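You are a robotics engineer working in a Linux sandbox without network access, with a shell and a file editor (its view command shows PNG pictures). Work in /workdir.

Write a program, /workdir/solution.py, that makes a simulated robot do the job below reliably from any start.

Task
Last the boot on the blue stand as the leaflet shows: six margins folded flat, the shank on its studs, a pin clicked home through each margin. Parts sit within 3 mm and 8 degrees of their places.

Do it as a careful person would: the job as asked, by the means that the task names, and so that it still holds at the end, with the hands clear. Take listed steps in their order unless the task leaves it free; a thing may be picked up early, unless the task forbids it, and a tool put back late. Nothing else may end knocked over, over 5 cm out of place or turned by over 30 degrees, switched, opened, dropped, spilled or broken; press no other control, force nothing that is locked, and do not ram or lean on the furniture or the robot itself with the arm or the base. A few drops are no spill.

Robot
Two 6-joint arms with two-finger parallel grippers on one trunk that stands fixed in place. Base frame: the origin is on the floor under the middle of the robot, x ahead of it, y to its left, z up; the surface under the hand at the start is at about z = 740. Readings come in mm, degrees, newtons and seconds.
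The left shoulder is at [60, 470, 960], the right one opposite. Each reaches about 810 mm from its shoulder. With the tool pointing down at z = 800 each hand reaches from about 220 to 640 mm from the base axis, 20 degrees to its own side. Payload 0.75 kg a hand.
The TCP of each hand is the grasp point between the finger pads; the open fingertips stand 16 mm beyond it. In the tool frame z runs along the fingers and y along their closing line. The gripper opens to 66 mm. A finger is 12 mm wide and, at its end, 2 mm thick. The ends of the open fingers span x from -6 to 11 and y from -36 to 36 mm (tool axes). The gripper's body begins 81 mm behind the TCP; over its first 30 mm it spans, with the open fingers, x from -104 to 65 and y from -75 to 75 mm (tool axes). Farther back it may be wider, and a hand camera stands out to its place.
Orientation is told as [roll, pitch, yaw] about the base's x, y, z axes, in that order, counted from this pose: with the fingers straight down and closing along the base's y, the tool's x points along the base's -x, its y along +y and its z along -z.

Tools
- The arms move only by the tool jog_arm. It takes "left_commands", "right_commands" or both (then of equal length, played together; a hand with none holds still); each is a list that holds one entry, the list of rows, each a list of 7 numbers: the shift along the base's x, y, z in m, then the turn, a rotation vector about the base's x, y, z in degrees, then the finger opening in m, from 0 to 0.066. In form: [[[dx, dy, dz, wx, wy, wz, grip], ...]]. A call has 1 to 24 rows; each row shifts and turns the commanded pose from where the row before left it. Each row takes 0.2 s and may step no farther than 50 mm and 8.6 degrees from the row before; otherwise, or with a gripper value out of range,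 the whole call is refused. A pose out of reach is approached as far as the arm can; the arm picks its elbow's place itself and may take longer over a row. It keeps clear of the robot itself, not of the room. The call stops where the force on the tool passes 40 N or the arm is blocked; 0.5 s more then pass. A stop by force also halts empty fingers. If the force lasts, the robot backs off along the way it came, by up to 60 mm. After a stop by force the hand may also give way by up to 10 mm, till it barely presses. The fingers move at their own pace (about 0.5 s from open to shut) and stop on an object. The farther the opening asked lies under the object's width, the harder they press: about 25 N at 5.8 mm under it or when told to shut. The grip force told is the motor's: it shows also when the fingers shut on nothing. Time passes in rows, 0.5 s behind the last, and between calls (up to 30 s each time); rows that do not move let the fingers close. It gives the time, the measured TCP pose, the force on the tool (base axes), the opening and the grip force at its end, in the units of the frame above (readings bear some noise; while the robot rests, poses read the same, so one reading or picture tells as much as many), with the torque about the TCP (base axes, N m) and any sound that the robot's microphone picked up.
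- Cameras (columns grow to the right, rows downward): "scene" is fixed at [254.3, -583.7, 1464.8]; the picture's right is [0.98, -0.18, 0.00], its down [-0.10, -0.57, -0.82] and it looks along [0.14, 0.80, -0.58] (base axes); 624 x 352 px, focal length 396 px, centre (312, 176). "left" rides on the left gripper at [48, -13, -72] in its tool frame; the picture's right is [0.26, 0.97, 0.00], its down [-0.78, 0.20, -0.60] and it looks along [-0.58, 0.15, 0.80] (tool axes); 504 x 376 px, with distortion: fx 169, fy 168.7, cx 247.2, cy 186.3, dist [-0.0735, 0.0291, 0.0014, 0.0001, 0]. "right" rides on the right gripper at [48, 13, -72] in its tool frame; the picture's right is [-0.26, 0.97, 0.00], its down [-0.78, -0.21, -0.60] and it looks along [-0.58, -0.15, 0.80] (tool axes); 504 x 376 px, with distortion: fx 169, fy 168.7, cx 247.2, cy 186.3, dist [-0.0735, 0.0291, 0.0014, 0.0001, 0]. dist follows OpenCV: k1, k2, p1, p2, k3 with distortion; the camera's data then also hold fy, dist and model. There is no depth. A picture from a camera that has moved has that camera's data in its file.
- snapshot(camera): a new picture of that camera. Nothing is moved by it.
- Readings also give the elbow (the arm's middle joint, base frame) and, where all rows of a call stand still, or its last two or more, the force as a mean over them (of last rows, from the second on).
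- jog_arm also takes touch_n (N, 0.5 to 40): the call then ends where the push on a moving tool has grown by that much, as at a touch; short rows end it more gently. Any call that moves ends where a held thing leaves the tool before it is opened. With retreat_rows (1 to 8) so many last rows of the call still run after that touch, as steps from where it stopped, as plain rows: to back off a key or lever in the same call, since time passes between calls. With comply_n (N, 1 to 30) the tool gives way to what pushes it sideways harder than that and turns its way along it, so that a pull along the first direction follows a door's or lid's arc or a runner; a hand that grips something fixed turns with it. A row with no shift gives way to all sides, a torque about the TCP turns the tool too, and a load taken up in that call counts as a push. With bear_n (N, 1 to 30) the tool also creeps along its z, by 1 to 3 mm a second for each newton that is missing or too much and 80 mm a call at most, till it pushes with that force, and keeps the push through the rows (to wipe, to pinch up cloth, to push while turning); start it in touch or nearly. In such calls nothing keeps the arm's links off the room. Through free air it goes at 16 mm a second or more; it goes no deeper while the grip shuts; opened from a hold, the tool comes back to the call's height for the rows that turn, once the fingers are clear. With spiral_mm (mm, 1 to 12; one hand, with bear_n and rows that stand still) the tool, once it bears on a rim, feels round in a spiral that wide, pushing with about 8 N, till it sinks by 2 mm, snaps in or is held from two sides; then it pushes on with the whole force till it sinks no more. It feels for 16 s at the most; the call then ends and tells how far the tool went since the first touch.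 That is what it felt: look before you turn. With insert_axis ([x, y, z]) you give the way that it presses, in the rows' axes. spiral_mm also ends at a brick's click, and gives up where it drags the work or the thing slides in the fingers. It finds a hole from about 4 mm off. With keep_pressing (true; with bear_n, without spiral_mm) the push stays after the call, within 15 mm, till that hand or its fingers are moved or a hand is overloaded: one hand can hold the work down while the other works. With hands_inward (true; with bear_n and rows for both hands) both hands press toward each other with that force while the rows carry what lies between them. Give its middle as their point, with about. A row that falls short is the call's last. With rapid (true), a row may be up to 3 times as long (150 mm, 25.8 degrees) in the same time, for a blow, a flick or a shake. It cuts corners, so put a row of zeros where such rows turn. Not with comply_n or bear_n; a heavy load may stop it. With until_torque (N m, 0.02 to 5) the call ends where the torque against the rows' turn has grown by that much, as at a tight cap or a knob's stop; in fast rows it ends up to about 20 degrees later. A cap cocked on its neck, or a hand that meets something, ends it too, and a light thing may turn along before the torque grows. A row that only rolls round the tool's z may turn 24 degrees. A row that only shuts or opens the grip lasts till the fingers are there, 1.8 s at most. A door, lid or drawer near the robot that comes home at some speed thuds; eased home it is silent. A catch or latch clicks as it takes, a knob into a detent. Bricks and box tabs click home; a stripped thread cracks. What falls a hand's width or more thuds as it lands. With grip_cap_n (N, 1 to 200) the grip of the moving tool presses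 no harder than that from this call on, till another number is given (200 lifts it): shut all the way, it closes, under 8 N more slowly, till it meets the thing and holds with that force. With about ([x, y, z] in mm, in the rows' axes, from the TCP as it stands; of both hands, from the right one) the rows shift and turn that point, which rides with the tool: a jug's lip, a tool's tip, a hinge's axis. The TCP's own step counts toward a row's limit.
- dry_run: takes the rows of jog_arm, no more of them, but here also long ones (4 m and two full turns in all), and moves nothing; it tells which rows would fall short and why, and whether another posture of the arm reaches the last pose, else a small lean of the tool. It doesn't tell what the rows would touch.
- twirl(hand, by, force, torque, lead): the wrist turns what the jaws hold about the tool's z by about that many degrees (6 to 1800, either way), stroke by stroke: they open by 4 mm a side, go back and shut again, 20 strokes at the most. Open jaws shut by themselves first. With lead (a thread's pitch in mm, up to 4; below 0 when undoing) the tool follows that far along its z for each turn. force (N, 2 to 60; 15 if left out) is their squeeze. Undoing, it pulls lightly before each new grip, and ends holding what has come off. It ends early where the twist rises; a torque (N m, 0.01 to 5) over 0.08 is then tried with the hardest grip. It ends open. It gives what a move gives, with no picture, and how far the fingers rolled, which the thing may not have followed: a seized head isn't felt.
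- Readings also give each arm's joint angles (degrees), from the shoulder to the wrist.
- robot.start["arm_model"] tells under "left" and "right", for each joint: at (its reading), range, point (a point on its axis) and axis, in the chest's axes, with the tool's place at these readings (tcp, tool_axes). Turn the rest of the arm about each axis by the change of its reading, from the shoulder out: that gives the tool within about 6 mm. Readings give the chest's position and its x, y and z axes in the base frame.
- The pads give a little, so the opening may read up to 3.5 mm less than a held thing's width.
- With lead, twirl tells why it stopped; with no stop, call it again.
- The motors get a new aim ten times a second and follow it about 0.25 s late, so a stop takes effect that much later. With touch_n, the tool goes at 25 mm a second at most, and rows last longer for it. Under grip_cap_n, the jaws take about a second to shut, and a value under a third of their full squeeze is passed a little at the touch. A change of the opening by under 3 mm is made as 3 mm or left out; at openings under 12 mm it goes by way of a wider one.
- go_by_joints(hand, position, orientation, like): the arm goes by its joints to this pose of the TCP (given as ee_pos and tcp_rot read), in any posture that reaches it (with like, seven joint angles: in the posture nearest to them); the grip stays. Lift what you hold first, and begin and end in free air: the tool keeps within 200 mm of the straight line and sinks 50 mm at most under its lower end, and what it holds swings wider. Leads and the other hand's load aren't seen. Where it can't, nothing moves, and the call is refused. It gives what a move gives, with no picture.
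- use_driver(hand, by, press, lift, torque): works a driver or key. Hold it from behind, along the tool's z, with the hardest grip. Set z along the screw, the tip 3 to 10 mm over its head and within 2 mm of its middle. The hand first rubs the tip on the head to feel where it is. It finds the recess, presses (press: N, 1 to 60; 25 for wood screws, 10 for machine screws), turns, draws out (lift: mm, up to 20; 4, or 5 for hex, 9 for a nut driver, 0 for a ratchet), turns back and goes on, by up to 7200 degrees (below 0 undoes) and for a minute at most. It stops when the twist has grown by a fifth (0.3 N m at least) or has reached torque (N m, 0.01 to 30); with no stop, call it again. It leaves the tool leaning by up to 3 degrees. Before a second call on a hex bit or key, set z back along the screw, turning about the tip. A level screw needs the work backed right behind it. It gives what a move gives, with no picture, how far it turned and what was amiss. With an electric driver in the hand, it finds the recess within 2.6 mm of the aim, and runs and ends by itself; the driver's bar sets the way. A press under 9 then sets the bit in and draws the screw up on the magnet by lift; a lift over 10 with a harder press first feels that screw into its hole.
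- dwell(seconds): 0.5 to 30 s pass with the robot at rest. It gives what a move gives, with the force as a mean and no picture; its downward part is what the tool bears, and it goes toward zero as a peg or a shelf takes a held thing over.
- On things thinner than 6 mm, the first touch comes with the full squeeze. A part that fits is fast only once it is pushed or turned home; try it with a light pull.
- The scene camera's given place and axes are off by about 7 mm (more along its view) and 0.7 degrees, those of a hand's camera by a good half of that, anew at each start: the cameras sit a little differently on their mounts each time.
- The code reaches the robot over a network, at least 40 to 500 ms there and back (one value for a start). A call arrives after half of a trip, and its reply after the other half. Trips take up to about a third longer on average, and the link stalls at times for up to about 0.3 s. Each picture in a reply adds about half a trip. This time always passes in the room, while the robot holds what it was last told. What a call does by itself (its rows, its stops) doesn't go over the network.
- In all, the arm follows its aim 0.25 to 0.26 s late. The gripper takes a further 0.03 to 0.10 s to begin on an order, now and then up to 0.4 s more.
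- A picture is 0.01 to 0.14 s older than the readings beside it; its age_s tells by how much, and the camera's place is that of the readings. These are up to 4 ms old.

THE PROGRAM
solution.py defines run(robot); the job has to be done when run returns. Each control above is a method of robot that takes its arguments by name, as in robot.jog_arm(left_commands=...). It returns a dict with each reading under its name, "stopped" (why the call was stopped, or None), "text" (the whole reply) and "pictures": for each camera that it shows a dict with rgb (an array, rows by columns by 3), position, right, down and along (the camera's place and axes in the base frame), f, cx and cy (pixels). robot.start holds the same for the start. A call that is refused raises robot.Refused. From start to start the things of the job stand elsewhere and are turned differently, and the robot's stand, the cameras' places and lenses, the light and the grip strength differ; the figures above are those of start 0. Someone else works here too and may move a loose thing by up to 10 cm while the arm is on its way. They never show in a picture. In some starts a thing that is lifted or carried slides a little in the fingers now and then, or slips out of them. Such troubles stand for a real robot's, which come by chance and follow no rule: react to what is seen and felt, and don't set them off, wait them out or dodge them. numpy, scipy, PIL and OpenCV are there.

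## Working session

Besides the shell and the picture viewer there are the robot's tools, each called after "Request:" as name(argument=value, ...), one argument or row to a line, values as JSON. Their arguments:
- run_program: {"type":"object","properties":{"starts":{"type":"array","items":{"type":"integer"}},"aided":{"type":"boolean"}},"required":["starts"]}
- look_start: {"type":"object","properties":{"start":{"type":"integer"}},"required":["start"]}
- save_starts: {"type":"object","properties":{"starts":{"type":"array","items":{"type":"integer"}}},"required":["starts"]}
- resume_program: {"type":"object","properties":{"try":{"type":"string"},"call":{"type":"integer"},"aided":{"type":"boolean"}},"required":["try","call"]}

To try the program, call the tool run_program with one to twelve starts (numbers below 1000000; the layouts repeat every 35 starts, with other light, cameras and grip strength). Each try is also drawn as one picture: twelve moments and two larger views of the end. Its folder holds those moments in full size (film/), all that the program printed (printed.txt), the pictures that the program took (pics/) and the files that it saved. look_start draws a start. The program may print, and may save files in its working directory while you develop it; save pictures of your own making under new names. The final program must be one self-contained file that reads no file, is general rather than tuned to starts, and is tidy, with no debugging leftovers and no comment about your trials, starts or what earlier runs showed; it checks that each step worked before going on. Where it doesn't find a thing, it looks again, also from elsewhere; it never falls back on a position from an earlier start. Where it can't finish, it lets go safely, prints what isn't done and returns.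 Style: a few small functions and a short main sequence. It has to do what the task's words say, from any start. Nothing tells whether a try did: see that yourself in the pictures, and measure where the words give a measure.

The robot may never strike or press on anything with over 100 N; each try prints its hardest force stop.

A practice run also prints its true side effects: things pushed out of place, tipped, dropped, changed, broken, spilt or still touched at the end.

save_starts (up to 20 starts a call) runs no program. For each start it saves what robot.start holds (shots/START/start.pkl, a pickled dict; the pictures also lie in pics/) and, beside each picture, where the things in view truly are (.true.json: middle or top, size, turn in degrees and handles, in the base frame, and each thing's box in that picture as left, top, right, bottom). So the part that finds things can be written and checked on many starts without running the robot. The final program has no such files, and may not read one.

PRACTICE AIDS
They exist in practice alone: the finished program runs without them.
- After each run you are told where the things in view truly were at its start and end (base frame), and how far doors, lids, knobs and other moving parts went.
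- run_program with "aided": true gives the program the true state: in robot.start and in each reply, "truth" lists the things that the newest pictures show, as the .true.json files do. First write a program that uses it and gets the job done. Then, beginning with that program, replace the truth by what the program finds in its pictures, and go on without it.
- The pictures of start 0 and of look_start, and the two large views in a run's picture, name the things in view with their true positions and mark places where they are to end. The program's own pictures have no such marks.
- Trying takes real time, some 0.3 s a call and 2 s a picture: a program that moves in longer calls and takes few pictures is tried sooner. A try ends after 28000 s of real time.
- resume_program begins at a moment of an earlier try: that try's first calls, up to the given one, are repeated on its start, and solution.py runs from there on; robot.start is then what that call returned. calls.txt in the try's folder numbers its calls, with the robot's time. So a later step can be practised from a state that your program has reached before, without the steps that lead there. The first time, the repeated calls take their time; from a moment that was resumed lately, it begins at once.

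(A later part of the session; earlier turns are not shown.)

```bash
cd /workdir && cat src/p3_see.py src/p4_cal.py
```

```text
# ---------------------------------------------------------------- seeing

SIGHT = np.array([-0.26, 0, 0.966])      # the middle of the camera's free view past the fingers, tool frame
# The insole's holes (near toe to heel, far toe to heel), the tack in its toe and its studs, told like the boot's boxes.
DOTS = np.array([[-29.1, -52.8, 0], [-23.8, 0.2, 0], [-19.7, 52.7, 0], [27.4, -52.9, 0], [24.1, 0.1, 0],
                 [20.5, 52.6, 0], [0.6, -91.4, -1], [0.23, -14.4, 3], [0.45, 52.6, 3]])


class View:
    """A hand camera's picture. Its place follows the arm's calibration."""

    def __init__(self, arm, picture):
        self.arm, self.raw = arm, arm.raw.copy()
        self.rgb = np.asarray(picture['rgb'], np.float32)
        self.lens = np.array([[picture['f'], 0, picture['cx'] - 0.5],
                              [0, picture.get('fy', picture['f']), picture['cy'] - 0.5], [0, 0, 1]])
        self.dist = np.array(picture.get('dist', np.zeros(5)), float)

    def camera(self, error=None):
        error, mount = self.arm.error if error is None else error, self.arm.mount
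        tool = chain(SHOULDER[self.arm.side] + error[12:], self.raw + error[:6])[0]
        return tool * Pose(mount.at + error[6:9], mount.axes @ turn(error[9:12]))

    def rays(self, pixels):
        """Directions in the camera's frame, scaled to a depth of 1."""
        seen = (np.reshape(pixels, (-1, 2)) - self.lens[:2, 2]) / np.diag(self.lens)[:2]
        flat = seen
        for _ in range(12):
            flat = flat + seen - self.distorted(flat)
        return np.c_[flat, np.ones(len(flat))]

    def distorted(self, flat):
        k1, k2, p1, p2, k3 = self.dist
        x, y = flat[..., 0], flat[..., 1]
        r = np.minimum(x * x + y * y, 4.5)
        gain = 1 + r * (k1 + r * (k2 + r * k3))
        return np.stack([x * gain + 2 * p1 * x * y + p2 * (r + 2 * x * x), y * gain + p1 * (r + 2 * y * y) + 2 * p2 * x * y], -1)

    def flat(self, points):
        local = self.camera().inverse()(points)
        return local[..., :2] / np.maximum(local[..., 2:], 1e-3)

    def pixels(self, points):
        return self.distorted(self.flat(points)) * np.diag(self.lens)[:2] + self.lens[:2, 2]

    def colours(self, points):
        """The picture's colours at these places (rows by columns by 3); black outside it."""
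        pixels = self.pixels(points).clip(-9, 9999).astype(np.float32)
        return cv2.remap(self.rgb, pixels[..., 0], pixels[..., 1], cv2.INTER_LINEAR)

    def on_level(self, rays, height):
        camera = self.camera()
        rays = rays @ camera.axes.T
        return camera.at + rays * ((height - camera.at[2]) / np.minimum(rays[:, 2:], -1e-3))


def level_grid(middle, half, cell):
    """Places on a level rectangle, rows along x."""
    x, y = (np.arange(-h, h + cell, cell) for h in half)
    return middle + np.stack(np.meshgrid(x, y, [0.], indexing='ij'), -1)[:, :, 0]


def dark_dots(view):
    """Rays to the small dark dots on white ground."""
    grey = view.rgb.mean(2)
    ground = cv2.morphologyEx(grey, cv2.MORPH_CLOSE, cv2.getStructuringElement(cv2.MORPH_ELLIPSE, (9, 9)))
    darkest = (grey == cv2.erode(grey, np.ones((5, 5)))) & (grey < 0.86 * ground) & (ground > 120)
    found = []
    for row, column in np.argwhere(darkest[7:-7, 7:-7]):
        patch = grey[row:row + 15, column:column + 15]
        shade = 0.4 * patch[7, 7] + 0.6 * ground[row + 7, column + 7] - patch
        labels, _ = ndimage.label(shade > 0, np.ones((3, 3)))
        dot = labels == labels[7, 7]
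        if dot.sum() == dot[1:-1, 1:-1].sum():
            found.append(np.add(ndimage.center_of_mass(shade * dot), [row, column])[::-1])
    return view.rays(found)


Blob = namedtuple('Blob', 'view ray size outline')


def redness(colours):
    red, green, blue = np.moveaxis(colours, -1, 0)
    return np.minimum(red - green, red - 2 * green + blue)


def red_blobs(view):
    """The whole red patches: the ray to the middle, the solid angle and the outline at a depth of 1."""
    chroma = redness(view.rgb)
    labels, _ = ndimage.label(ndimage.binary_dilation(cv2.blur(chroma / (view.rgb[..., 0] + 20), (2, 2)) > 0.3))
    found = []
    for k, box in enumerate(ndimage.find_objects(labels), 1):
        if any(s.start < 2 or s.stop > n - 2 or s.stop - s.start > 130 for s, n in zip(box, labels.shape)):
            continue
        box = tuple(slice(s.start - 2, s.stop + 2) for s in box)
        patch = chroma[box] * ndimage.binary_dilation(labels[box] == k)
        cover = patch / np.maximum(cv2.dilate(patch, np.ones((5, 5))), 0.3 * patch.max() + 1)
        mask = cv2.resize(cover, None, fx=6, fy=6, interpolation=cv2.INTER_LINEAR) > 0.5
        contours = cv2.findContours(mask.astype(np.uint8), cv2.RETR_EXTERNAL, cv2.CHAIN_APPROX_SIMPLE)[0]
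        if mask.sum() < 36 * 5:
            continue
        hull = cv2.convexHull(max(contours, key=cv2.contourArea))[:, 0]
        outline = view.rays((hull + 0.5) / 6 - 0.5 + [box[1].start, box[0].start])[:, :2]
        m = cv2.moments((outline * 100).astype(np.float32))
        if m['m00'] > 0:
            ray = np.array([m['m10'] / m['m00'] / 100, m['m01'] / m['m00'] / 100, 1])
            found.append(Blob(view, ray, m['m00'] / 1e4 / norm(ray) ** 3, outline))
    return found


def pin_sized(blob, point):
    return 70 < blob.size * norm(point - blob.view.camera().at) ** 2 < 380


def triangulate(views):
    """The places of the pins that two or more of these pictures agree on, the surest first."""
    blobs = [blob for view in views for blob in red_blobs(view)]
    eyes = np.array([blob.view.camera().at for blob in blobs])
    rays = np.array([unit(blob.view.camera().axes @ blob.ray) for blob in blobs])

    def meeting(ids):
        across = np.eye(3) - rays[ids, :, None] * rays[ids, None]
        return np.linalg.solve(across.sum(0) + 1e-9 * np.eye(3), np.einsum('nij,nj->i', across, eyes[ids]))

    def witnesses(point):
        miss = norm(np.cross(point - eyes, rays)) / (3 + 0.012 * norm(point - eyes))
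        return [(k, miss[k]) for k in np.flatnonzero(miss < 1) if pin_sized(blobs[k], point)]
    options = []
    for i, j in combinations(range(len(blobs)), 2):
        if blobs[i].view is not blobs[j].view and rays[i] @ rays[j] < 0.99:
            point = meeting([i, j])
            if -8 < point[2] - TABLE < 40 or 0 < point[2] - SOLE < 25:
                seen = witnesses(point)
                options.append((sum(1.5 - miss for _, miss in seen) - abs(point[2] - TABLE - 6) / 400, [k for k, _ in seen]))
    pins, used = [], set()
    for _, ids in sorted(options, reverse=True):
        if len({blobs[k].view for k in ids}) >= 2 and not used & set(ids):
            used |= set(ids)
            point = meeting(ids)
            if all(norm(point - other) > 14 for other in pins):
                pins.append(point)
    return pins


def viewpoint(arm, room, target, far, prefer, margin=20.):
    """The cost and the pose of a clear place for the tool that shows the target from about that far."""
    distance, best = room.obstacles(but=target), (np.inf, None)
    for heading, tilt, farther in product(range(-180, 180, 20), range(-30, 61, 10), (1, 1.4, 2)):
        tool = placed(arm.mount.at + far * farther * SIGHT, target, attitude(heading, tilt))
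        cost = prefer(tool) + 8 * (farther - 1)
        if cost < best[0]:
            line = np.linspace(target, tool(arm.mount.at), 16)[3:]
            cost += strain(arm, tool, distance, 66, margin) + 3 * np.maximum(0, 1 - distance(line) / 12).sum()
            best = min(best, (cost, tool), key=lambda option: option[0])
    return best


def look(arm, room, target, far, prefer, margin=20.):
    _, tool = cheapest([viewpoint(arm, room, target, far, prefer, margin)], 'the %s camera gets no view' % arm.side)
    arm.opening = 66.
    travel(arm, room, tool)
    return arm.snap()


def held_like(heading, tilt):
    return lambda tool: (norm(rotvec(tool.axes @ attitude(heading, tilt).T)) / 14) ** 2


def from_above(target, earlier):
    """Prefer steep views that differ from the earlier ones."""
    sights = np.array([unit(target - view.camera().at) for view in earlier]).reshape(-1, 3)

    def prefer(tool):
        sight = tool.axes @ SIGHT
        return 12 * (1 + sight[2]) + 25 * (np.maximum(0, 0.7 - norm(sights - sight)) ** 2).sum()
    return prefer


# ---------------------------------------------------------------- calibration

def pair_up(seen, mean, cov):
    """The likeliest pairs of seen and expected points, whose errors hang together by `cov`, and their log odds."""
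    marks = np.arange(len(mean))

    def odds(mean, cov):
        own = cov.reshape(len(mean), 2, -1, 2)[marks, :, marks]
        miss = seen[:, None] - mean
        return -np.einsum('smi,mij,smj->sm', miss, np.linalg.inv(own), miss) / 2 - np.log(150 * np.sqrt(np.linalg.det(own)))

    def grown(i, j, mean, cov):
        total, pairs, gains = 0, [], odds(mean, cov)
        while not pairs or gains[i, j] > -2:
            total, pairs, own = total + gains[i, j], pairs + [(i, j)], slice(2 * j, 2 * j + 2)
            pull = cov[:, own] @ np.linalg.inv(cov[own, own])
            mean, cov = mean + (pull @ (seen[i] - mean[j])).reshape(-1, 2), cov - 0.9999 * pull @ cov[own]
            gains = odds(mean, cov)
            gains[[i for i, _ in pairs]] = gains[:, [j for _, j in pairs]] = -np.inf
            i, j = np.unravel_index(gains.argmax(), gains.shape)
        return total, pairs
    return max((grown(i, j, mean, cov) for i, j in np.argwhere(odds(mean, cov) > -8)), default=(0, []))


class Calibration:
    """Fits the arms' errors, the boot's pose and the pins' places to all that the cameras saw of them."""
    SPREAD = [2.5, 1.5, 1.5, 2.5, 2.5, 2.5, 5, 5, 6, 0.5, 0.5, 0.5, 4, 4, 3]

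    def __init__(self, room):
        self.room, self.sightings = room, []
        self.guess = self.x = np.r_[np.zeros(30), room.boot.at[:2], bearing(room.boot.axes[:, 0])]
        self.spread = np.r_[self.SPREAD, self.SPREAD, 20, 20, 5]
        self.cov = np.diag(self.spread ** 2)

    def add_pins(self, pins):
        for x, y, _ in pins:
            self.guess, self.x = np.r_[self.guess, x, y, TABLE + 6.2], np.r_[self.x, x, y, TABLE + 6.2]
            self.spread = np.r_[self.spread, 8, 8, 1]
            self.cov = linalg.block_diag(self.cov, np.diag([9, 9, 9]))

    def expected(self, x, view, ids):
        """Where marks lie from a camera, and how vague their directions are. The insole's dots count first, then the pins."""
        marks = np.vstack([Pose(np.r_[x[30:32], SOLE], rz(x[32]))(DOTS), x[33:].reshape(-1, 3)])
        local = view.camera(x[:15] if view.arm is self.room.left else x[15:30]).inverse()(marks[ids])
        return unit(local), 0.0012 + np.where(ids < 7, 0.05, 0.3) / norm(local)

    def misses(self, x):
        out = []
        for view, rays, ids in self.sightings:
            expected, vague = self.expected(x, view, ids)
            out += list(((expected - rays) / vague[:, None]).ravel())
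        return np.r_[(x - self.guess) / self.spread, out / (1 + np.square(out) / 4) ** 0.25]

    def sight(self, view, rays, ids, least):
        """Find these marks among a picture's rays and fit anew, if the log odds reach `least`. Gives how many were found."""
        expected, vague = self.expected(self.x, view, ids)
        slopes = optimize.approx_fprime(self.x, lambda x: self.expected(x, view, ids)[0][:, :2].ravel(), 1e-3)
        cov = 2 * slopes @ self.cov @ slopes.T + np.diag(np.repeat(vague + 0.003, 2) ** 2)
        odds, pairs = pair_up(unit(rays)[:, :2], expected[:, :2] + 9 * (expected[:, 2:] < 0), cov)
        if odds < least:
            return 0
        self.sightings.append((view, unit(rays)[[i for i, _ in pairs]], ids[[j for _, j in pairs]]))
        fit = optimize.least_squares(self.misses, self.x, x_scale=self.spread, max_nfev=14, ftol=1e-3)
        room, self.x, self.cov = self.room, fit.x, np.linalg.inv(fit.jac.T @ fit.jac)
        room.left.error, room.right.error = fit.x[:30].reshape(2, 15)
        room.boot, room.pins = Pose(np.r_[fit.x[30:32], SOLE], rz(fit.x[32])), list(fit.x[33:].reshape(-1, 3))
        return len(pairs)

    def sight_dots(self, view):
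        return self.sight(view, dark_dots(view), np.arange(len(DOTS)), 8)

    def sight_pins(self, view):
        rays = [blob.ray for blob in red_blobs(view) if pin_sized(blob, view.on_level(blob.ray[None], TABLE + 8)[0])]
        return self.sight(view, np.reshape(rays, (-1, 3)), len(DOTS) + np.arange(len(self.x) // 3 - 11), 2)


def find_boot(room):
    """Set the boot's rough pose from a picture of its white insole in the dark upper."""
    cells = level_grid(ORIGIN, (60, 150), 3.)
    for at, heading in (([420, 220, 1100], 0), ([400, 80, 1080], -25), ([470, 330, 1090], -10)):
        travel(room.left, room, Pose(np.array(at, float), attitude(heading, 15)))
        grid = level_grid(np.array([470, at[1] - 30, SOLE]), (190, 360), 3.)
        grey, best = room.left.snap().colours(grid).mean(2), (0,)
        for yaw in range(-24, 25, 6):
            x, y, _ = np.moveaxis(cells @ rz(yaw), 2, 0)
            oval = (np.abs(x) / (29 - 0.05 * y)) ** 3 + (np.abs(y + 8) / 107) ** 3
            pattern = np.where(oval < 1, 1., np.where(oval < 3, -1., -0.2)).astype(np.float32)
            _, score, _, (column, row) = cv2.minMaxLoc(cv2.matchTemplate(grey, pattern, cv2.TM_CCOEFF_NORMED))
            best = max(best, (score, yaw, row, column))
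        if best[0] > 0.5:
            room.boot = Pose(grid[best[2], best[3]] - cells[0, 0], rz(best[1]))
            return
    raise Trouble('the boot is not to be seen')


def calibrate_on_boot(room):
    """Find the boot and calibrate the left arm on its insole. Begins anew if the first pictures disagree."""
    holds = [(-50, 10), (0, 0), (-100, 20), (-140, -10), (-70, 40), (-20, -20), (50, -10), (40, 30), (10, 40),
             (-30, 30), (-90, 0), (20, 15), (-40, -10), (-110, 30)]
    for first in range(3):
        room.left.error, room.boot, good = np.zeros(15), None, 0
        find_boot(room)
        calibration = Calibration(room)
        for count, hold in enumerate(holds[first:] + holds[:first]):
            far, margin = (165, 35) if good < 4 else (140, 12)
            good += calibration.sight_dots(look(room.left, room, room.boot([0, -10, 0]), far, held_like(*hold), margin)) > 0
            if good == 10 or count - good > 3:
                break
        if good > 7:
            return calibration
    raise Trouble('the holes in the insole are not to be seen')


def calibrate(room):
    """Calibrate the left arm on the boot, then both arms on the pins. Gives wide pictures of the table."""
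    calibration = calibrate_on_boot(room)
    views = list(overviews(room.left, room))
    calibration.add_pins(loose_pins(room, views))
    if len(calibration.x) < 42:
        raise Trouble('too few pins are to be seen')
    for view in views:
        calibration.sight_pins(view)
    count = 0
    for view in overviews(room.right, room):
        count += calibration.sight_pins(view)
        views.append(view)
    near = sorted(room.pins, key=lambda pin: norm(pin - [330, -200, TABLE]))[:2]
    for pin, hold in zip(near * 3, ((90, 20), (130, -10), (40, 40), (20, -20), (-30, 25), (-50, -10))):
        count += calibration.sight_pins(look(room.right, room, pin, 130 if count > 8 else 200, held_like(*hold), 25))
    if count < 12:
        raise Trouble('the right camera finds too few pins to calibrate on')
    return views
```

```bash
cd /workdir && cat src/p5_find.py src/p6_handle.py
```

```text
# ---------------------------------------------------------------- finding the parts

# Places on the table, told from the boot, with the hand's heading and tilt for a wide look at them.
OVERVIEWS = {'left': [(100, -90, -80, 20), (-120, 80, -40, 0), (-120, -60, -10, 0), (-130, -200, -70, 0), (20, -300, -40, 20),
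                      (-60, -370, -10, 20)],
             'right': [(-110, -380, 10, 0), (40, -340, 40, 15), (-100, -220, 70, 10), (90, -200, 70, 30)]}
RIMS = np.array([[x, 5.7 * np.cos(a * RAD), 5.7 * np.sin(a * RAD)] for x in (-9.6, 9.6) for a in range(0, 360, 15)])
SPOKES = np.array([rz(a)[:2, 0] for a in range(0, 360, 20)]).T


def overviews(arm, room):
    swing = np.sin(np.array([1.3, 2.2, 4.1]) * room.rounds)
    for x, y, heading, tilt in OVERVIEWS[arm.side]:
        target = room.boot([x + 30 * swing[0], y + 50 * swing[1], TABLE - SOLE])
        yield look(arm, room, target, 290, held_like(heading + 25 * swing[2], tilt), 35)


def loose_pins(room, views):
    """The places of the pins that are in no hole of the boot, the surest first."""
    def loose(at):
        x, y, _ = room.boot.inverse()(at)
        return -240 < x < 240 and -560 < y < 260 and all(norm(at - room.boot(DOTS[k] + 13 * UP)) > 10 for k in room.pinned)
    return [at for at in triangulate(views) if loose(at)][:6 - len(room.pinned)]


def blob_at(view, point, within):
    """The red patch nearest to the line of sight to a pin, in a list of one or none."""
    camera = view.camera()

    def miss(blob):
        return norm(np.cross(point - camera.at, unit(camera.axes @ blob.ray)))
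    return sorted((blob for blob in red_blobs(view) if miss(blob) < within and pin_sized(blob, point)), key=miss)[:1]


def outline_miss(blob, pin):
    """How a patch differs from the outline of this pin's head: by a shift at a depth of 1, and in shape, in pixels."""
    miss = (blob.outline @ SPOKES).max(0) - (blob.view.flat(pin(RIMS)) @ SPOKES).max(0)
    shift = SPOKES @ miss * 2 / len(miss)
    return shift, (miss - shift @ SPOKES - 0.9 * miss.mean()) * blob.view.lens[0, 0]


def fit_pin(blobs, at):
    """The pose of the pin's head that fits these patches best, and how many pixels it misses their shape by."""
    def pose(x):
        return Pose(x[:3], rz(x[3]) @ ry(x[4]))

    def misses(x):
        shifts, shapes = zip(*(outline_miss(blob, pose(x)) for blob in blobs))
        return np.r_[np.ravel(shapes), np.ravel(shifts) * 250, (x[:3] - at) / 20, np.sin(2 * x[4] * RAD) * 2]
    fit = min((optimize.least_squares(misses, np.r_[at, start], loss='soft_l1', f_scale=0.5, x_scale=[1, 1, 1, 5, 5], ftol=1e-4,
                                      max_nfev=30) for start in ((0, 0), (45, 0), (90, 0), (135, 0), (0, 85))), key=lambda fit: fit.cost)
    return pose(fit.x), np.abs(fit.fun[:len(blobs) * SPOKES.shape[1]]).mean()


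def shaft(view, pin):
    """How plainly a thin bright or dark line stands out from the head along its first axis."""
    sight = unit(pin.at - view.camera().at)
    away = pin.axes[:, 0] @ sight
    hidden = 11.5 + 6 * max(away, 0) / np.sqrt(1.001 - away ** 2)
    if hidden > 17 or away < -0.75:
        return 0.
    line = pin(np.outer(np.linspace(hidden, 19, 8), [1, 0, 0]))
    strip = view.colours(line + np.arange(-4, 4.1, 0.5)[:, None, None] * unit(np.cross(pin.axes[:, 0], sight)))
    shade = np.log(strip.mean((1, 2)) + 20)
    steps_up = np.array([shade[5:-5] - shade[:-10], shade[5:-5] - shade[10:]])
    return max(0., steps_up.min(0).max(), (-steps_up).min(0).max())


def spot_pin(view, pin, axes):
    """The pin's pose as this one picture corrects it, along the first two of these axes."""
    plane = Pose(pin.at, axes)
    eye, rims = plane.inverse()(view.camera().at), (plane.inverse() * pin)(RIMS)
    shadow = (rims + (rims - eye) * rims[:, 2:] / (eye[2] - rims[:, 2:]))[:, 1::-1]
    pattern = cv2.fillConvexPoly(np.zeros((241, 241), np.float32), cv2.convexHull(np.int32(4 * shadow + 120.5)), 1)
    pattern -= cv2.blur(pattern, (21, 21))
    colours = view.colours(plane(level_grid(ORIGIN, (38, 38), 0.25)))
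    red = (redness(colours) / (colours[..., 0] + 20)).clip(0, 0.6)
    _, score, _, (column, row) = cv2.minMaxLoc(cv2.matchTemplate(red, pattern, cv2.TM_CCORR))
    if score < 0.03 * np.abs(pattern).sum() or min(row, column, 64 - row, 64 - column) < 2:
        raise Trouble('the pin is not where it was')
    return Pose(plane([row / 4 - 8, column / 4 - 8, 0]), pin.axes)


def nearer_arm(room, at):
    """The arm that gets the easier close look at a place; the left one if there is little in it."""
    return min(room.arms, key=lambda arm: viewpoint(arm, room, at, 115, from_above(at, []), 15)[0] + 2 * (arm is room.right))


def locate_pin(room, at):
    """Look at a pin from near till its pose is plain, and which end is its point."""
    arm, views, blobs = nearer_arm(room, at), [], []
    for _ in range(5):
        views.append(look(arm, room, at, 115, from_above(at, views), 15))
        blobs += blob_at(views[-1], at, 12)
        if len(views) - len(blobs) > 1:
            break
        if len(blobs) > 1:
            pin, miss = fit_pin(blobs, at)
            ways = [pin, pin * Pose(ORIGIN, rz(180))]
            ahead, behind = (sum(shaft(blob.view, way) for blob in blobs) + 0.2 * (way.axes[2, 0] < -0.8) for way in ways)
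            if miss < 1 and abs(ahead - behind) > 0.12 / (len(blobs) - 1) + 0.3 * min(ahead, behind):
                return ways[int(behind > ahead)]
    raise Trouble('a pin is not plain to see')


def edge_field(views, plane, half, cell):
    """The edges that these pictures show on a plane (strength by cos and sin of twice their angle), and the tint."""
    grid, total, weights = plane(level_grid(ORIGIN, half, cell)), 0, 1e-12
    for view in views:
        image = np.sqrt(view.colours(grid))
        slope = ((cv2.Sobel(image, -1, 0, 1) + 1j * cv2.Sobel(image, -1, 1, 0)) ** 2).sum(2) / (8 * cell) ** 2
        edge = slope / (np.abs(slope) + 0.25 * np.sqrt(np.abs(slope)) + 1e-9)
        lit = cv2.blur(image.max(2), (int(20 / cell) | 1,) * 2).clip(0, 10)
        weight = (lit ** 6 / norm(grid - view.camera().at) ** 3)[..., None]
        total = total + weight * np.dstack([edge.real, edge.imag, np.ptp(image, axis=2) / (image.max(2) + 1)])
        weights = weights + weight
    return np.float32(total / (weights + 0.002))


def shank_score(field, cell):
    """How plainly a shank shows at each cell of an edge field, lying along its rows' direction."""
    def mean(layer, x, y, length, width):
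        blurred = cv2.blur(layer, (int(width / cell) | 1, int(length / cell) | 1))
        return cv2.warpAffine(blurred, np.float32([[1, 0, -y / cell], [0, 1, -x / cell]]), blurred.shape[::-1])
    crosswise, tint = field
    sides = [-mean(crosswise, x, y, 40, 0) for x in (-22, 22) for y in (-6.5, 6.5)]
    caps = [mean(crosswise, x, 0, 0, 7) for x in (-47.6, 47.6)]
    holes = [mean(crosswise, x, 0, 0, 2) for x in (-35.6, -31.4, 31.4, 35.6)]
    beyond = [-mean(crosswise, x, y, 8, 0) for x in (-55, 55) for y in (-6.5, 6.5)]
    score = np.mean(sides, 0) + np.min(sides, 0) + np.mean(caps, 0) + np.mean(holes, 0) - np.mean(beyond, 0).clip(0)
    return score * (1 - 3 * mean(tint, 0, 0, 84, 8)).clip(0)


def best_shank(views, plane, reach, cell, rises=(0,), spins=(0,)):
    """The score and the pose of the likeliest shank within reach of a plane's middle, at these heights and turns."""
    half, options = cell * np.ceil((norm(np.array(reach)) + 64) / cell), []
    places = level_grid(ORIGIN, (half, half), cell)
    for rise in rises:
        field = edge_field(views, plane.moved(rise * UP), (half, half), cell)
        for spin in spins:
            spun = places @ rz(spin).T
            turned = cv2.remap(field, *np.float32((spun[..., 1::-1] + half) / cell).transpose(2, 0, 1), cv2.INTER_LINEAR)
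            score = shank_score((turned[..., :2] @ np.float32(rz(2 * spin)[:2, 0]), turned[..., 2]), cell)
            score *= (np.abs(spun[..., :2]) <= reach).all(2)
            options.append((score.max(), plane.moved(rise * UP) * Pose(spun.reshape(-1, 3)[score.argmax()], rz(spin))))
    return max(options, key=lambda option: option[0])


def spot_shank(view, shank, axes):
    score, seen = best_shank([view], Pose(shank.at, axes), (9, 4), 0.5)
    if score < 0.6:
        raise Trouble('the shank is not where it was')
    return seen


def locate_shank(room, shank):
    """Look at the shank from near, for its exact pose."""
    arm, views = nearer_arm(room, shank.at), []
    for _ in range(2):
        views.append(look(arm, room, shank.at, 125, from_above(shank.at, views), 15))
    _, shank = best_shank(views, shank, (15, 15), 1., range(-4, 5, 2), range(-12, 13, 2))
    score, shank = best_shank(views, shank, (3, 3), 0.5, range(-2, 3), np.arange(-2, 2.1, 0.5))
    if score < 1.1:
        raise Trouble('the shank is not plain to see')
    return shank


def boot_views(room):
    for heading, tilt in ((-80, 5), (-10, 10), (-45, 35)):
        yield look(room.left, room, room.boot([0, 5, 0]), 140, held_like(heading, tilt), 15)


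def survey(room, views):
    """Note where the loose pins lie, and the shank unless it is seated: on its rails, the table or the sole."""
    room.pins = loose_pins(room, views)
    if not room.seated:
        places = [([0, -130, RAILS - SOLE], (200, 330)), ([0, -130, TABLE + 2 - SOLE], (200, 360)), ([0, 0, 5], (30, 70))]
        score, room.shank = max((best_shank(views, Pose(room.boot(at), np.eye(3)), reach, 2., spins=range(-177, 0, 6))
                                 for at, reach in places), key=lambda option: option[0])
        if score > 0.7 and abs(room.shank.at[2] - RAILS) < 1:
            room.block = room.shank


def look_round(room):
    """Survey the table anew, from other places than the last time."""
    room.rounds += 1
    survey(room, [*boot_views(room), *overviews(room.left, room), *overviews(room.right, room)])
# ---------------------------------------------------------------- handling the parts

# rest: how high its middle lies over what bears it; bite: how far the fingertips reach below that; ends: its
# outermost points; grips: the hand's headings against it and its tilts; ready: the grips to set it with.
Kind = namedtuple('Kind', 'name rest bite ends grips ready locate spot berths')
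SEAT = np.array([0.35, 19.1, 2.])        # the shank's middle on its studs, told like the boot's boxes
HOME = 13.                               # the height of a pin head's middle over the insole once it has clicked


def lean(held):
    """The angle from the tool's x to a held part's axis, towards the tool's z."""
    return bearing(held.axes[::2, 0])


def level_tilt(held):
    """The hand's tilt at which a held part is level."""
    return (80 - lean(held)) % 180 - 80


def pin_berths(room, held):
    """The tool poses that have the held pin home in the next hole."""
    home = room.boot(DOTS[next_hole(room)] + HOME * UP)
    if not 28 < lean(held) < 66:
        return []
    return [placed(held.at, home, attitude(heading, 90 - lean(held))) for heading in range(-90, 91, 15)]


def shank_berths(room, held):
    """The tool poses that have the held shank on its studs."""
    yaw = bearing(room.boot.axes @ (DOTS[8] - DOTS[7]))
    return [placed(held.at, room.boot(SEAT), attitude(yaw + half, level_tilt(held))) for half in (0, 180)]


def next_hole(room):
    return next(k for k in (3, 4, 5, 0, 1, 2) if k not in room.pinned)


PIN = Kind('pin', 6., 5., np.array([[-10, 0, 0], [22, 0, 0]]),
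           list(product((0, 12, -12, 25, -25, 180, 192, 168, 205, 155), range(-35, 56, 10))), [(180, -35)],
           lambda room, pin: locate_pin(room, pin.at), spot_pin, pin_berths)
SHANK = Kind('shank', 2., 3.5, np.array([[-48, 0, 0], [48, 0, 0]]),
             list(product((0, 180), range(-10, 31, 5))), [(0, 15), (180, 15)], locate_shank, spot_shank, shank_berths)


def grip_pose(kind, part, skew, tilt):
    depth = (kind.bite - TIP_EDGE[0] * abs(np.sin(tilt * RAD))) / np.cos(tilt * RAD)
    return placed(TIP - depth * UP, part.at, attitude(bearing(part.axes[:, 0]) + skew, tilt))


def in_hand(tool, part):
    """A part's pose in the tool frame once the pads have centred and squared it."""
    local = tool.inverse() * part
    return Pose(local.at * [1, 0, 1], ry(-bearing(local.axes[::2, 0])))


def easiest_berth(room, kind, held):
    distance = room.obstacles()
    return min(((strain(room.left, tool.moved(7 * UP), distance, 20), tool) for tool in kind.berths(room, held)),
               key=lambda option: option[0], default=(np.inf, None))


def grip_options(room, kind, part):
    """Cost, arm, tool pose, and whether the part can be set from that grip without being laid down again."""
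    distance, upright = room.obstacles(but=part.at), abs(part.axes[2, 0]) > 0.8
    grips = product(range(0, 360, 15), (-35, 35, 45, 55)) if upright else kind.grips
    for (skew, tilt), arm in product(grips, room.arms):
        tool = grip_pose(kind, part, skew, tilt)
        cost = strain(arm, tool.moved(UP), distance, 26)
        if cost < np.inf:
            cost += strain(arm, tool.moved(35 * UP), distance, 26) / 2 + ((tilt - 12) / (45 if kind is PIN else 12)) ** 2
            cost += 12 * (part.axes[:, 0] @ tool.axes[:, 1]) ** 2
            cost += sum(6 for bad in room.mishaps if norm(bad.at - tool.at) < 20 and norm(rotvec(bad.axes @ tool.axes.T)) < 18)
            held = in_hand(tool, part)
            yield cost + 8 + (max(0, -35 - level_tilt(held), level_tilt(held) - 55) / 4) ** 2, arm, tool, False
            if arm is room.left:
                yield cost + easiest_berth(room, kind, held)[0] / 2, arm, tool, True


def check_hold(arm):
    if not 8 < arm.width < 15:
        arm.held = None if arm.width <= 8 else arm.held
        raise Trouble('the %s is not in the fingers as it should be' % arm.kind.name)


def look_at_hold(arm):
    """Make sure that the part is still in the fingers, and see how far along it has slid."""
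    check_hold(arm)
    part = arm.tool * arm.held
    slide = part.inverse()(arm.kind.spot(arm.snap(), part, part.axes).at)[0]
    arm.held = arm.held.moved(slide * arm.held.axes[:, 0])


def take(arm, room, kind, part, tool):
    """Pick a part up, after a last look at it. On the table the fingertips feel for its height."""
    room.mishaps.append(tool)
    arm.opening = 26.
    travel(arm, room, tool.moved(35 * UP))
    seen = kind.spot(arm.snap(), part, rz(bearing(part.axes[:, 0])))
    tool, tip = tool.moved(seen.at - part.at), corner(tool)
    arm.glide(tool.moved(10 * UP))
    arm.settle(tool.moved(10 * UP))
    arm.glide(tool.moved(UP), step=3, touching=True)
    if abs(seen.at[2] - RAILS) > 6 and abs(seen.axes[2, 0]) < 0.15:
        seen = Pose(np.r_[seen.at[:2], arm.touch(tip) + kind.rest], rz(bearing(seen.axes[:, 0])))
        arm.relax()
    else:
        arm.settle(tool, within=0.6)
    if arm.tool(tip)[2] > tool(tip)[2] + 3.5:
        raise Trouble('the fingers meet something beside the %s' % kind.name)
    arm.grip(0)
    arm.kind, arm.held = kind, in_hand(arm.tool, seen)
    room.pins = [pin for pin in room.pins if norm(pin - part.at) > 14]
    arm.glide(arm.tool.moved(35 * UP), step=8)
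    check_hold(arm)
    room.mishaps.pop()


def let_go(arm, opening=26):
    arm.relax()
    arm.grip(opening)
    arm.held = None
    arm.glide(arm.tool.moved(35 * UP), step=8)


def laying_options(arm, room):
    """Cost and tool pose for laying the held part on a free spot where the left hand gets a good grip."""
    distance, kind, held = room.obstacles(), arm.kind, arm.held
    around = np.array([end + 28 * rz(a)[:, 0] for end in (*kind.ends, ORIGIN) for a in range(0, 360, 45)])
    for x, y, heading in product(range(-150, 51, 33), range(-410, 81, 35), range(-180, 180, 20)):
        spot = room.boot([x, y, TABLE - SOLE + kind.rest])
        tool = placed(held.at, spot, attitude(heading, np.clip(level_tilt(held), -38, 58)))
        part = Pose(spot, rz(bearing(tool.axes @ held.axes[:, 0])))
        if max(stretch(arm, tool), stretch(room.left, tool) - 130) < 590 and distance(part(around)).min() > kind.rest - 0.1:
            onward = min(strain(room.left, grip_pose(kind, part, *grip).moved(UP), distance, 26) for grip in kind.ready)
            aside = max(room.overhang(end) for end in part(around)) / 10 + ((y + 150) / 200) ** 2
            yield onward + aside + strain(arm, tool.moved(2 * UP), distance, 26), tool


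def lay_down(arm, room):
    """Lay the held part on the table. Gives its pose there."""
    _, tool = cheapest(laying_options(arm, room), 'there is no free spot on the table')
    travel(arm, room, tool.moved(35 * UP))
    arm.glide(tool.moved(3 * UP))
    arm.touch(TIP, 4.)
    at = arm.tool * arm.held
    part = Pose(np.r_[at.at[:2], TABLE + arm.kind.rest], rz(bearing(at.axes[:, 0])))
    let_go(arm)
    if arm.kind is PIN:
        room.pins.append(part.at)
    return part


def fetch(room, kind, part):
    """Get a part into the left hand so that it can be set, by way of the table if need be."""
    for _ in range(3):
        part = kind.locate(room, part)
        _, arm, tool, ready = cheapest(grip_options(room, kind, part), 'no hand gets a grip on the %s' % kind.name)
        take(arm, room, kind, part, tool)
        if ready:
            return
        part = lay_down(arm, room)
    raise Trouble('the left hand gets no good grip on the %s' % kind.name)
```

```bash
cd /workdir && cat src/p7_job.py
```

```text
# ---------------------------------------------------------------- the steps of the job

HINGES = np.array([[-40.3, -53, 2], [-35.5, 0, 2], [-31, 53, 2], [39.3, -53, 2], [35.8, 0, 2], [31.6, 53, 2]])


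def shut_fingers_over(room, places):
    """Bring the left hand's shut fingers over the first of these places. Gives tool axes that suit them all."""
    arm, distance = room.left, room.obstacles(but=places[-1])
    _, axes = cheapest(((sum(strain(arm, placed(TIP, at + 28 * UP, attitude(heading, tilt)), distance, 0) for at in places)
                         + ((tilt - 12) / 12) ** 2 + (heading / 60) ** 2, attitude(heading, tilt))
                        for heading, tilt in product(range(-90, 46, 15), range(5, 36, 10))), 'the left hand does not reach the sole')
    over = placed(TIP, places[0] + 28 * UP, axes)
    if arm.opening == 0 and norm(arm.tool.at - over.at) < 130 and norm(rotvec(arm.tool.axes @ axes.T)) < 20:
        arm.glide(over, step=15)
    else:
        travel(arm, room, over)
        arm.grip(0)
    arm.settle(over, within=1.5)
    return axes


def fold(room, k):
    """Sweep a margin over with the shut fingers and press it down. True if it then lies low."""
    arm, inward = room.left, np.array([-np.sign(HINGES[k, 0]), 0, 0])
    outside, over, down = (room.boot(HINGES[k] + ahead * inward + height * UP) for ahead, height in ((-15, 10), (6, 10), (12, 5)))
    axes = shut_fingers_over(room, [outside, down])
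    tip = corner(arm.tool)
    arm.glide(placed(TIP, outside, axes), step=4)
    arm.glide(placed(TIP, over, axes), step=4, touching=True)
    arm.glide(placed(tip, down, axes), step=4, touching=True)
    arm.touch(tip)
    arm.press(-14 * UP, tip)
    height = arm.tool(tip)[2] - SOLE
    arm.relax()
    arm.glide(arm.tool.moved(36 * UP), step=12)
    return height < 5


def covered(room, view, k):
    """Whether a margin covers the white insole to both sides of its hole."""
    grey = view.colours(room.boot(np.array([[DOTS[k] + [0, y, 2] for y in (-12, -8, 8, 12)],
                                            [[x, y, 0] for x in (-8, 8) for y in (-88, -80)]]))).mean(2)
    return np.median(grey[0]) < 0.6 * np.median(grey[1])


def fold_side(room, margins):
    for _ in range(3):
        low = [fold(room, k) for k in margins]
        view = look(room.left, room, room.boot([0, -10, 0]), 150, held_like(-80, 10), 15)
        margins = [k for k, flat in zip(margins, low) if not (flat and covered(room, view, k))]
        if not margins:
            return
    raise Trouble('a margin will not lie flat')


def seek(room, clear, sinks):
    """Carry the held part to its berth and set it down from this height, at the likeliest spot left, till it sinks."""
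    arm = room.left
    _, berth = cheapest([easiest_berth(room, arm.kind, arm.held)], 'the %s is held askew' % arm.kind.name)
    home, drift = berth(arm.held.at), np.zeros(3)
    spots = level_grid(ORIGIN, (10, 5), 0.5).reshape(-1, 3)
    odds = (1 + norm(spots / [3.5, 2, 1]) ** 2) ** -2.5
    spots = spots @ rz(bearing(berth.axes[:, 1]) - 90).T
    travel(arm, room, berth.moved((clear + 20) * UP))
    for count in range(20):
        if count % 4 == 0:
            look_at_hold(arm)
        point = arm.held(arm.kind.ends[1] * (arm.kind is PIN))
        hole = placed(arm.held.at, home, berth.axes)(point)
        spot = spots[((norm(spots[:, None] - spots) < 1.6) @ odds).argmax()]
        over = placed(point, hole + spot - drift + (clear + 2) * UP, berth.axes)
        arm.glide(over.moved(UP), step=4)
        arm.settle(over, point, 0.7)
        arm.glide(placed(point, over(point) - 5 * UP, arm.tool.axes), step=2, touching=True)
        if sinks(arm, point, hole[2]):
            return
        landed = (arm.tool(point) - hole) * [1, 1, 0]
        odds, drift = odds * (1 - 0.9 * np.exp(-(norm(spots - landed) / 1.8) ** 4)), drift + (landed - spot).clip(-2, 2) / 2
        arm.relax()
        arm.glide(arm.tool.moved(7 * UP), step=4)
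        check_hold(arm)
    raise Trouble('the %s does not go in' % arm.kind.name)


def shank_sinks(arm, point, seat):
    return arm.touch(point, 5.) - seat < 3.3


def pin_sinks(arm, point, home):
    """Push harder and harder for as long as the pin is deeper than its point could be beside the hole."""
    for force in (6, 9, 12, 15, 18, 21, 24, 27):
        arm.press(-force * UP, point)
        if arm.clicked:
            arm.press(-min(force, 21) * UP, point)
            return True
        if arm.tool(point)[2] - home > (9.8 if force < 10 else 7):
            return False
    return True


def press_on(room, at, force):
    """Press with the shut fingers on something whose top is at this place, till it clicks or bears that force."""
    arm = room.left
    axes = shut_fingers_over(room, [at])
    arm.glide(placed(TIP, at + 7 * UP, axes))
    arm.settle(placed(TIP, at + 7 * UP, axes))
    arm.touch(TIP)
    for push in range(10, force + 1, 3):
        arm.press(-push * UP, TIP)
        if arm.clicked or arm.stopped:
            break
    arm.relax()
    arm.glide(arm.tool.moved(30 * UP), step=12)


def studs_show(room, view):
    """Whether the brass of both studs shows."""
    patches = [view.colours(level_grid(room.boot(stud + 2 * UP), (1.5, 1.5), 0.5)) for stud in DOTS[7:]]
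    return all(((patch[..., :2].mean(2) - patch[..., 2]) / (patch.mean(2) + 30)).max() > 0.2 for patch in patches)


def set_shank(room):
    fetch(room, SHANK, room.shank)
    seek(room, 7, shank_sinks)
    let_go(room.left, 19)
    press_on(room, room.boot(SEAT + 3 * UP), 10)
    views = list(boot_views(room))
    seat = Pose(room.boot(SEAT), room.boot.axes @ rz(-90))
    score, seen = best_shank(views, seat, (8, 8), 0.5, range(8), range(-6, 7, 2))
    if score < 1 or norm(seen.at - seat.at) > 4 or not any(studs_show(room, view) for view in views):
        raise Trouble('the shank is not on its studs')
    room.seated = True


def set_pin(room):
    if not room.pins:
        raise Trouble('no more pins are to be seen')
    at = min(room.pins, key=lambda pin: (sum(norm(pin - tried) < 15 for tried in room.tried), pin[0]))
    room.tried.append(at)
    fetch(room, PIN, Pose(at, np.eye(3)))
    clicks = room.left.clicks
    seek(room, 11.5, pin_sinks)
    hole = next_hole(room)
    let_go(room.left)
    if room.left.clicks == clicks:
        press_on(room, room.boot(DOTS[hole] + (HOME + 14) * UP), 28)
    if room.left.clicks == clicks:
        raise Trouble('a pin has not clicked')
    room.pinned.append(hole)


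def free_hands(room):
    """Lay down whatever is held and take the hands away."""
    for arm in room.arms:
        arm.relax()
        arm.glide(arm.tool.moved(25 * UP))
        if arm.held and arm.width > 5:
            lay_down(arm, room)
        arm.held = None


def persist(step, room, *details):
    """Do a step; when it goes wrong, free the hands, look round and begin it again."""
    for attempt in range(8):
        try:
            if attempt:
                free_hands(room)
                look_round(room)
            return step(room, *details)
        except Trouble:
            if attempt == 7:
                raise
```

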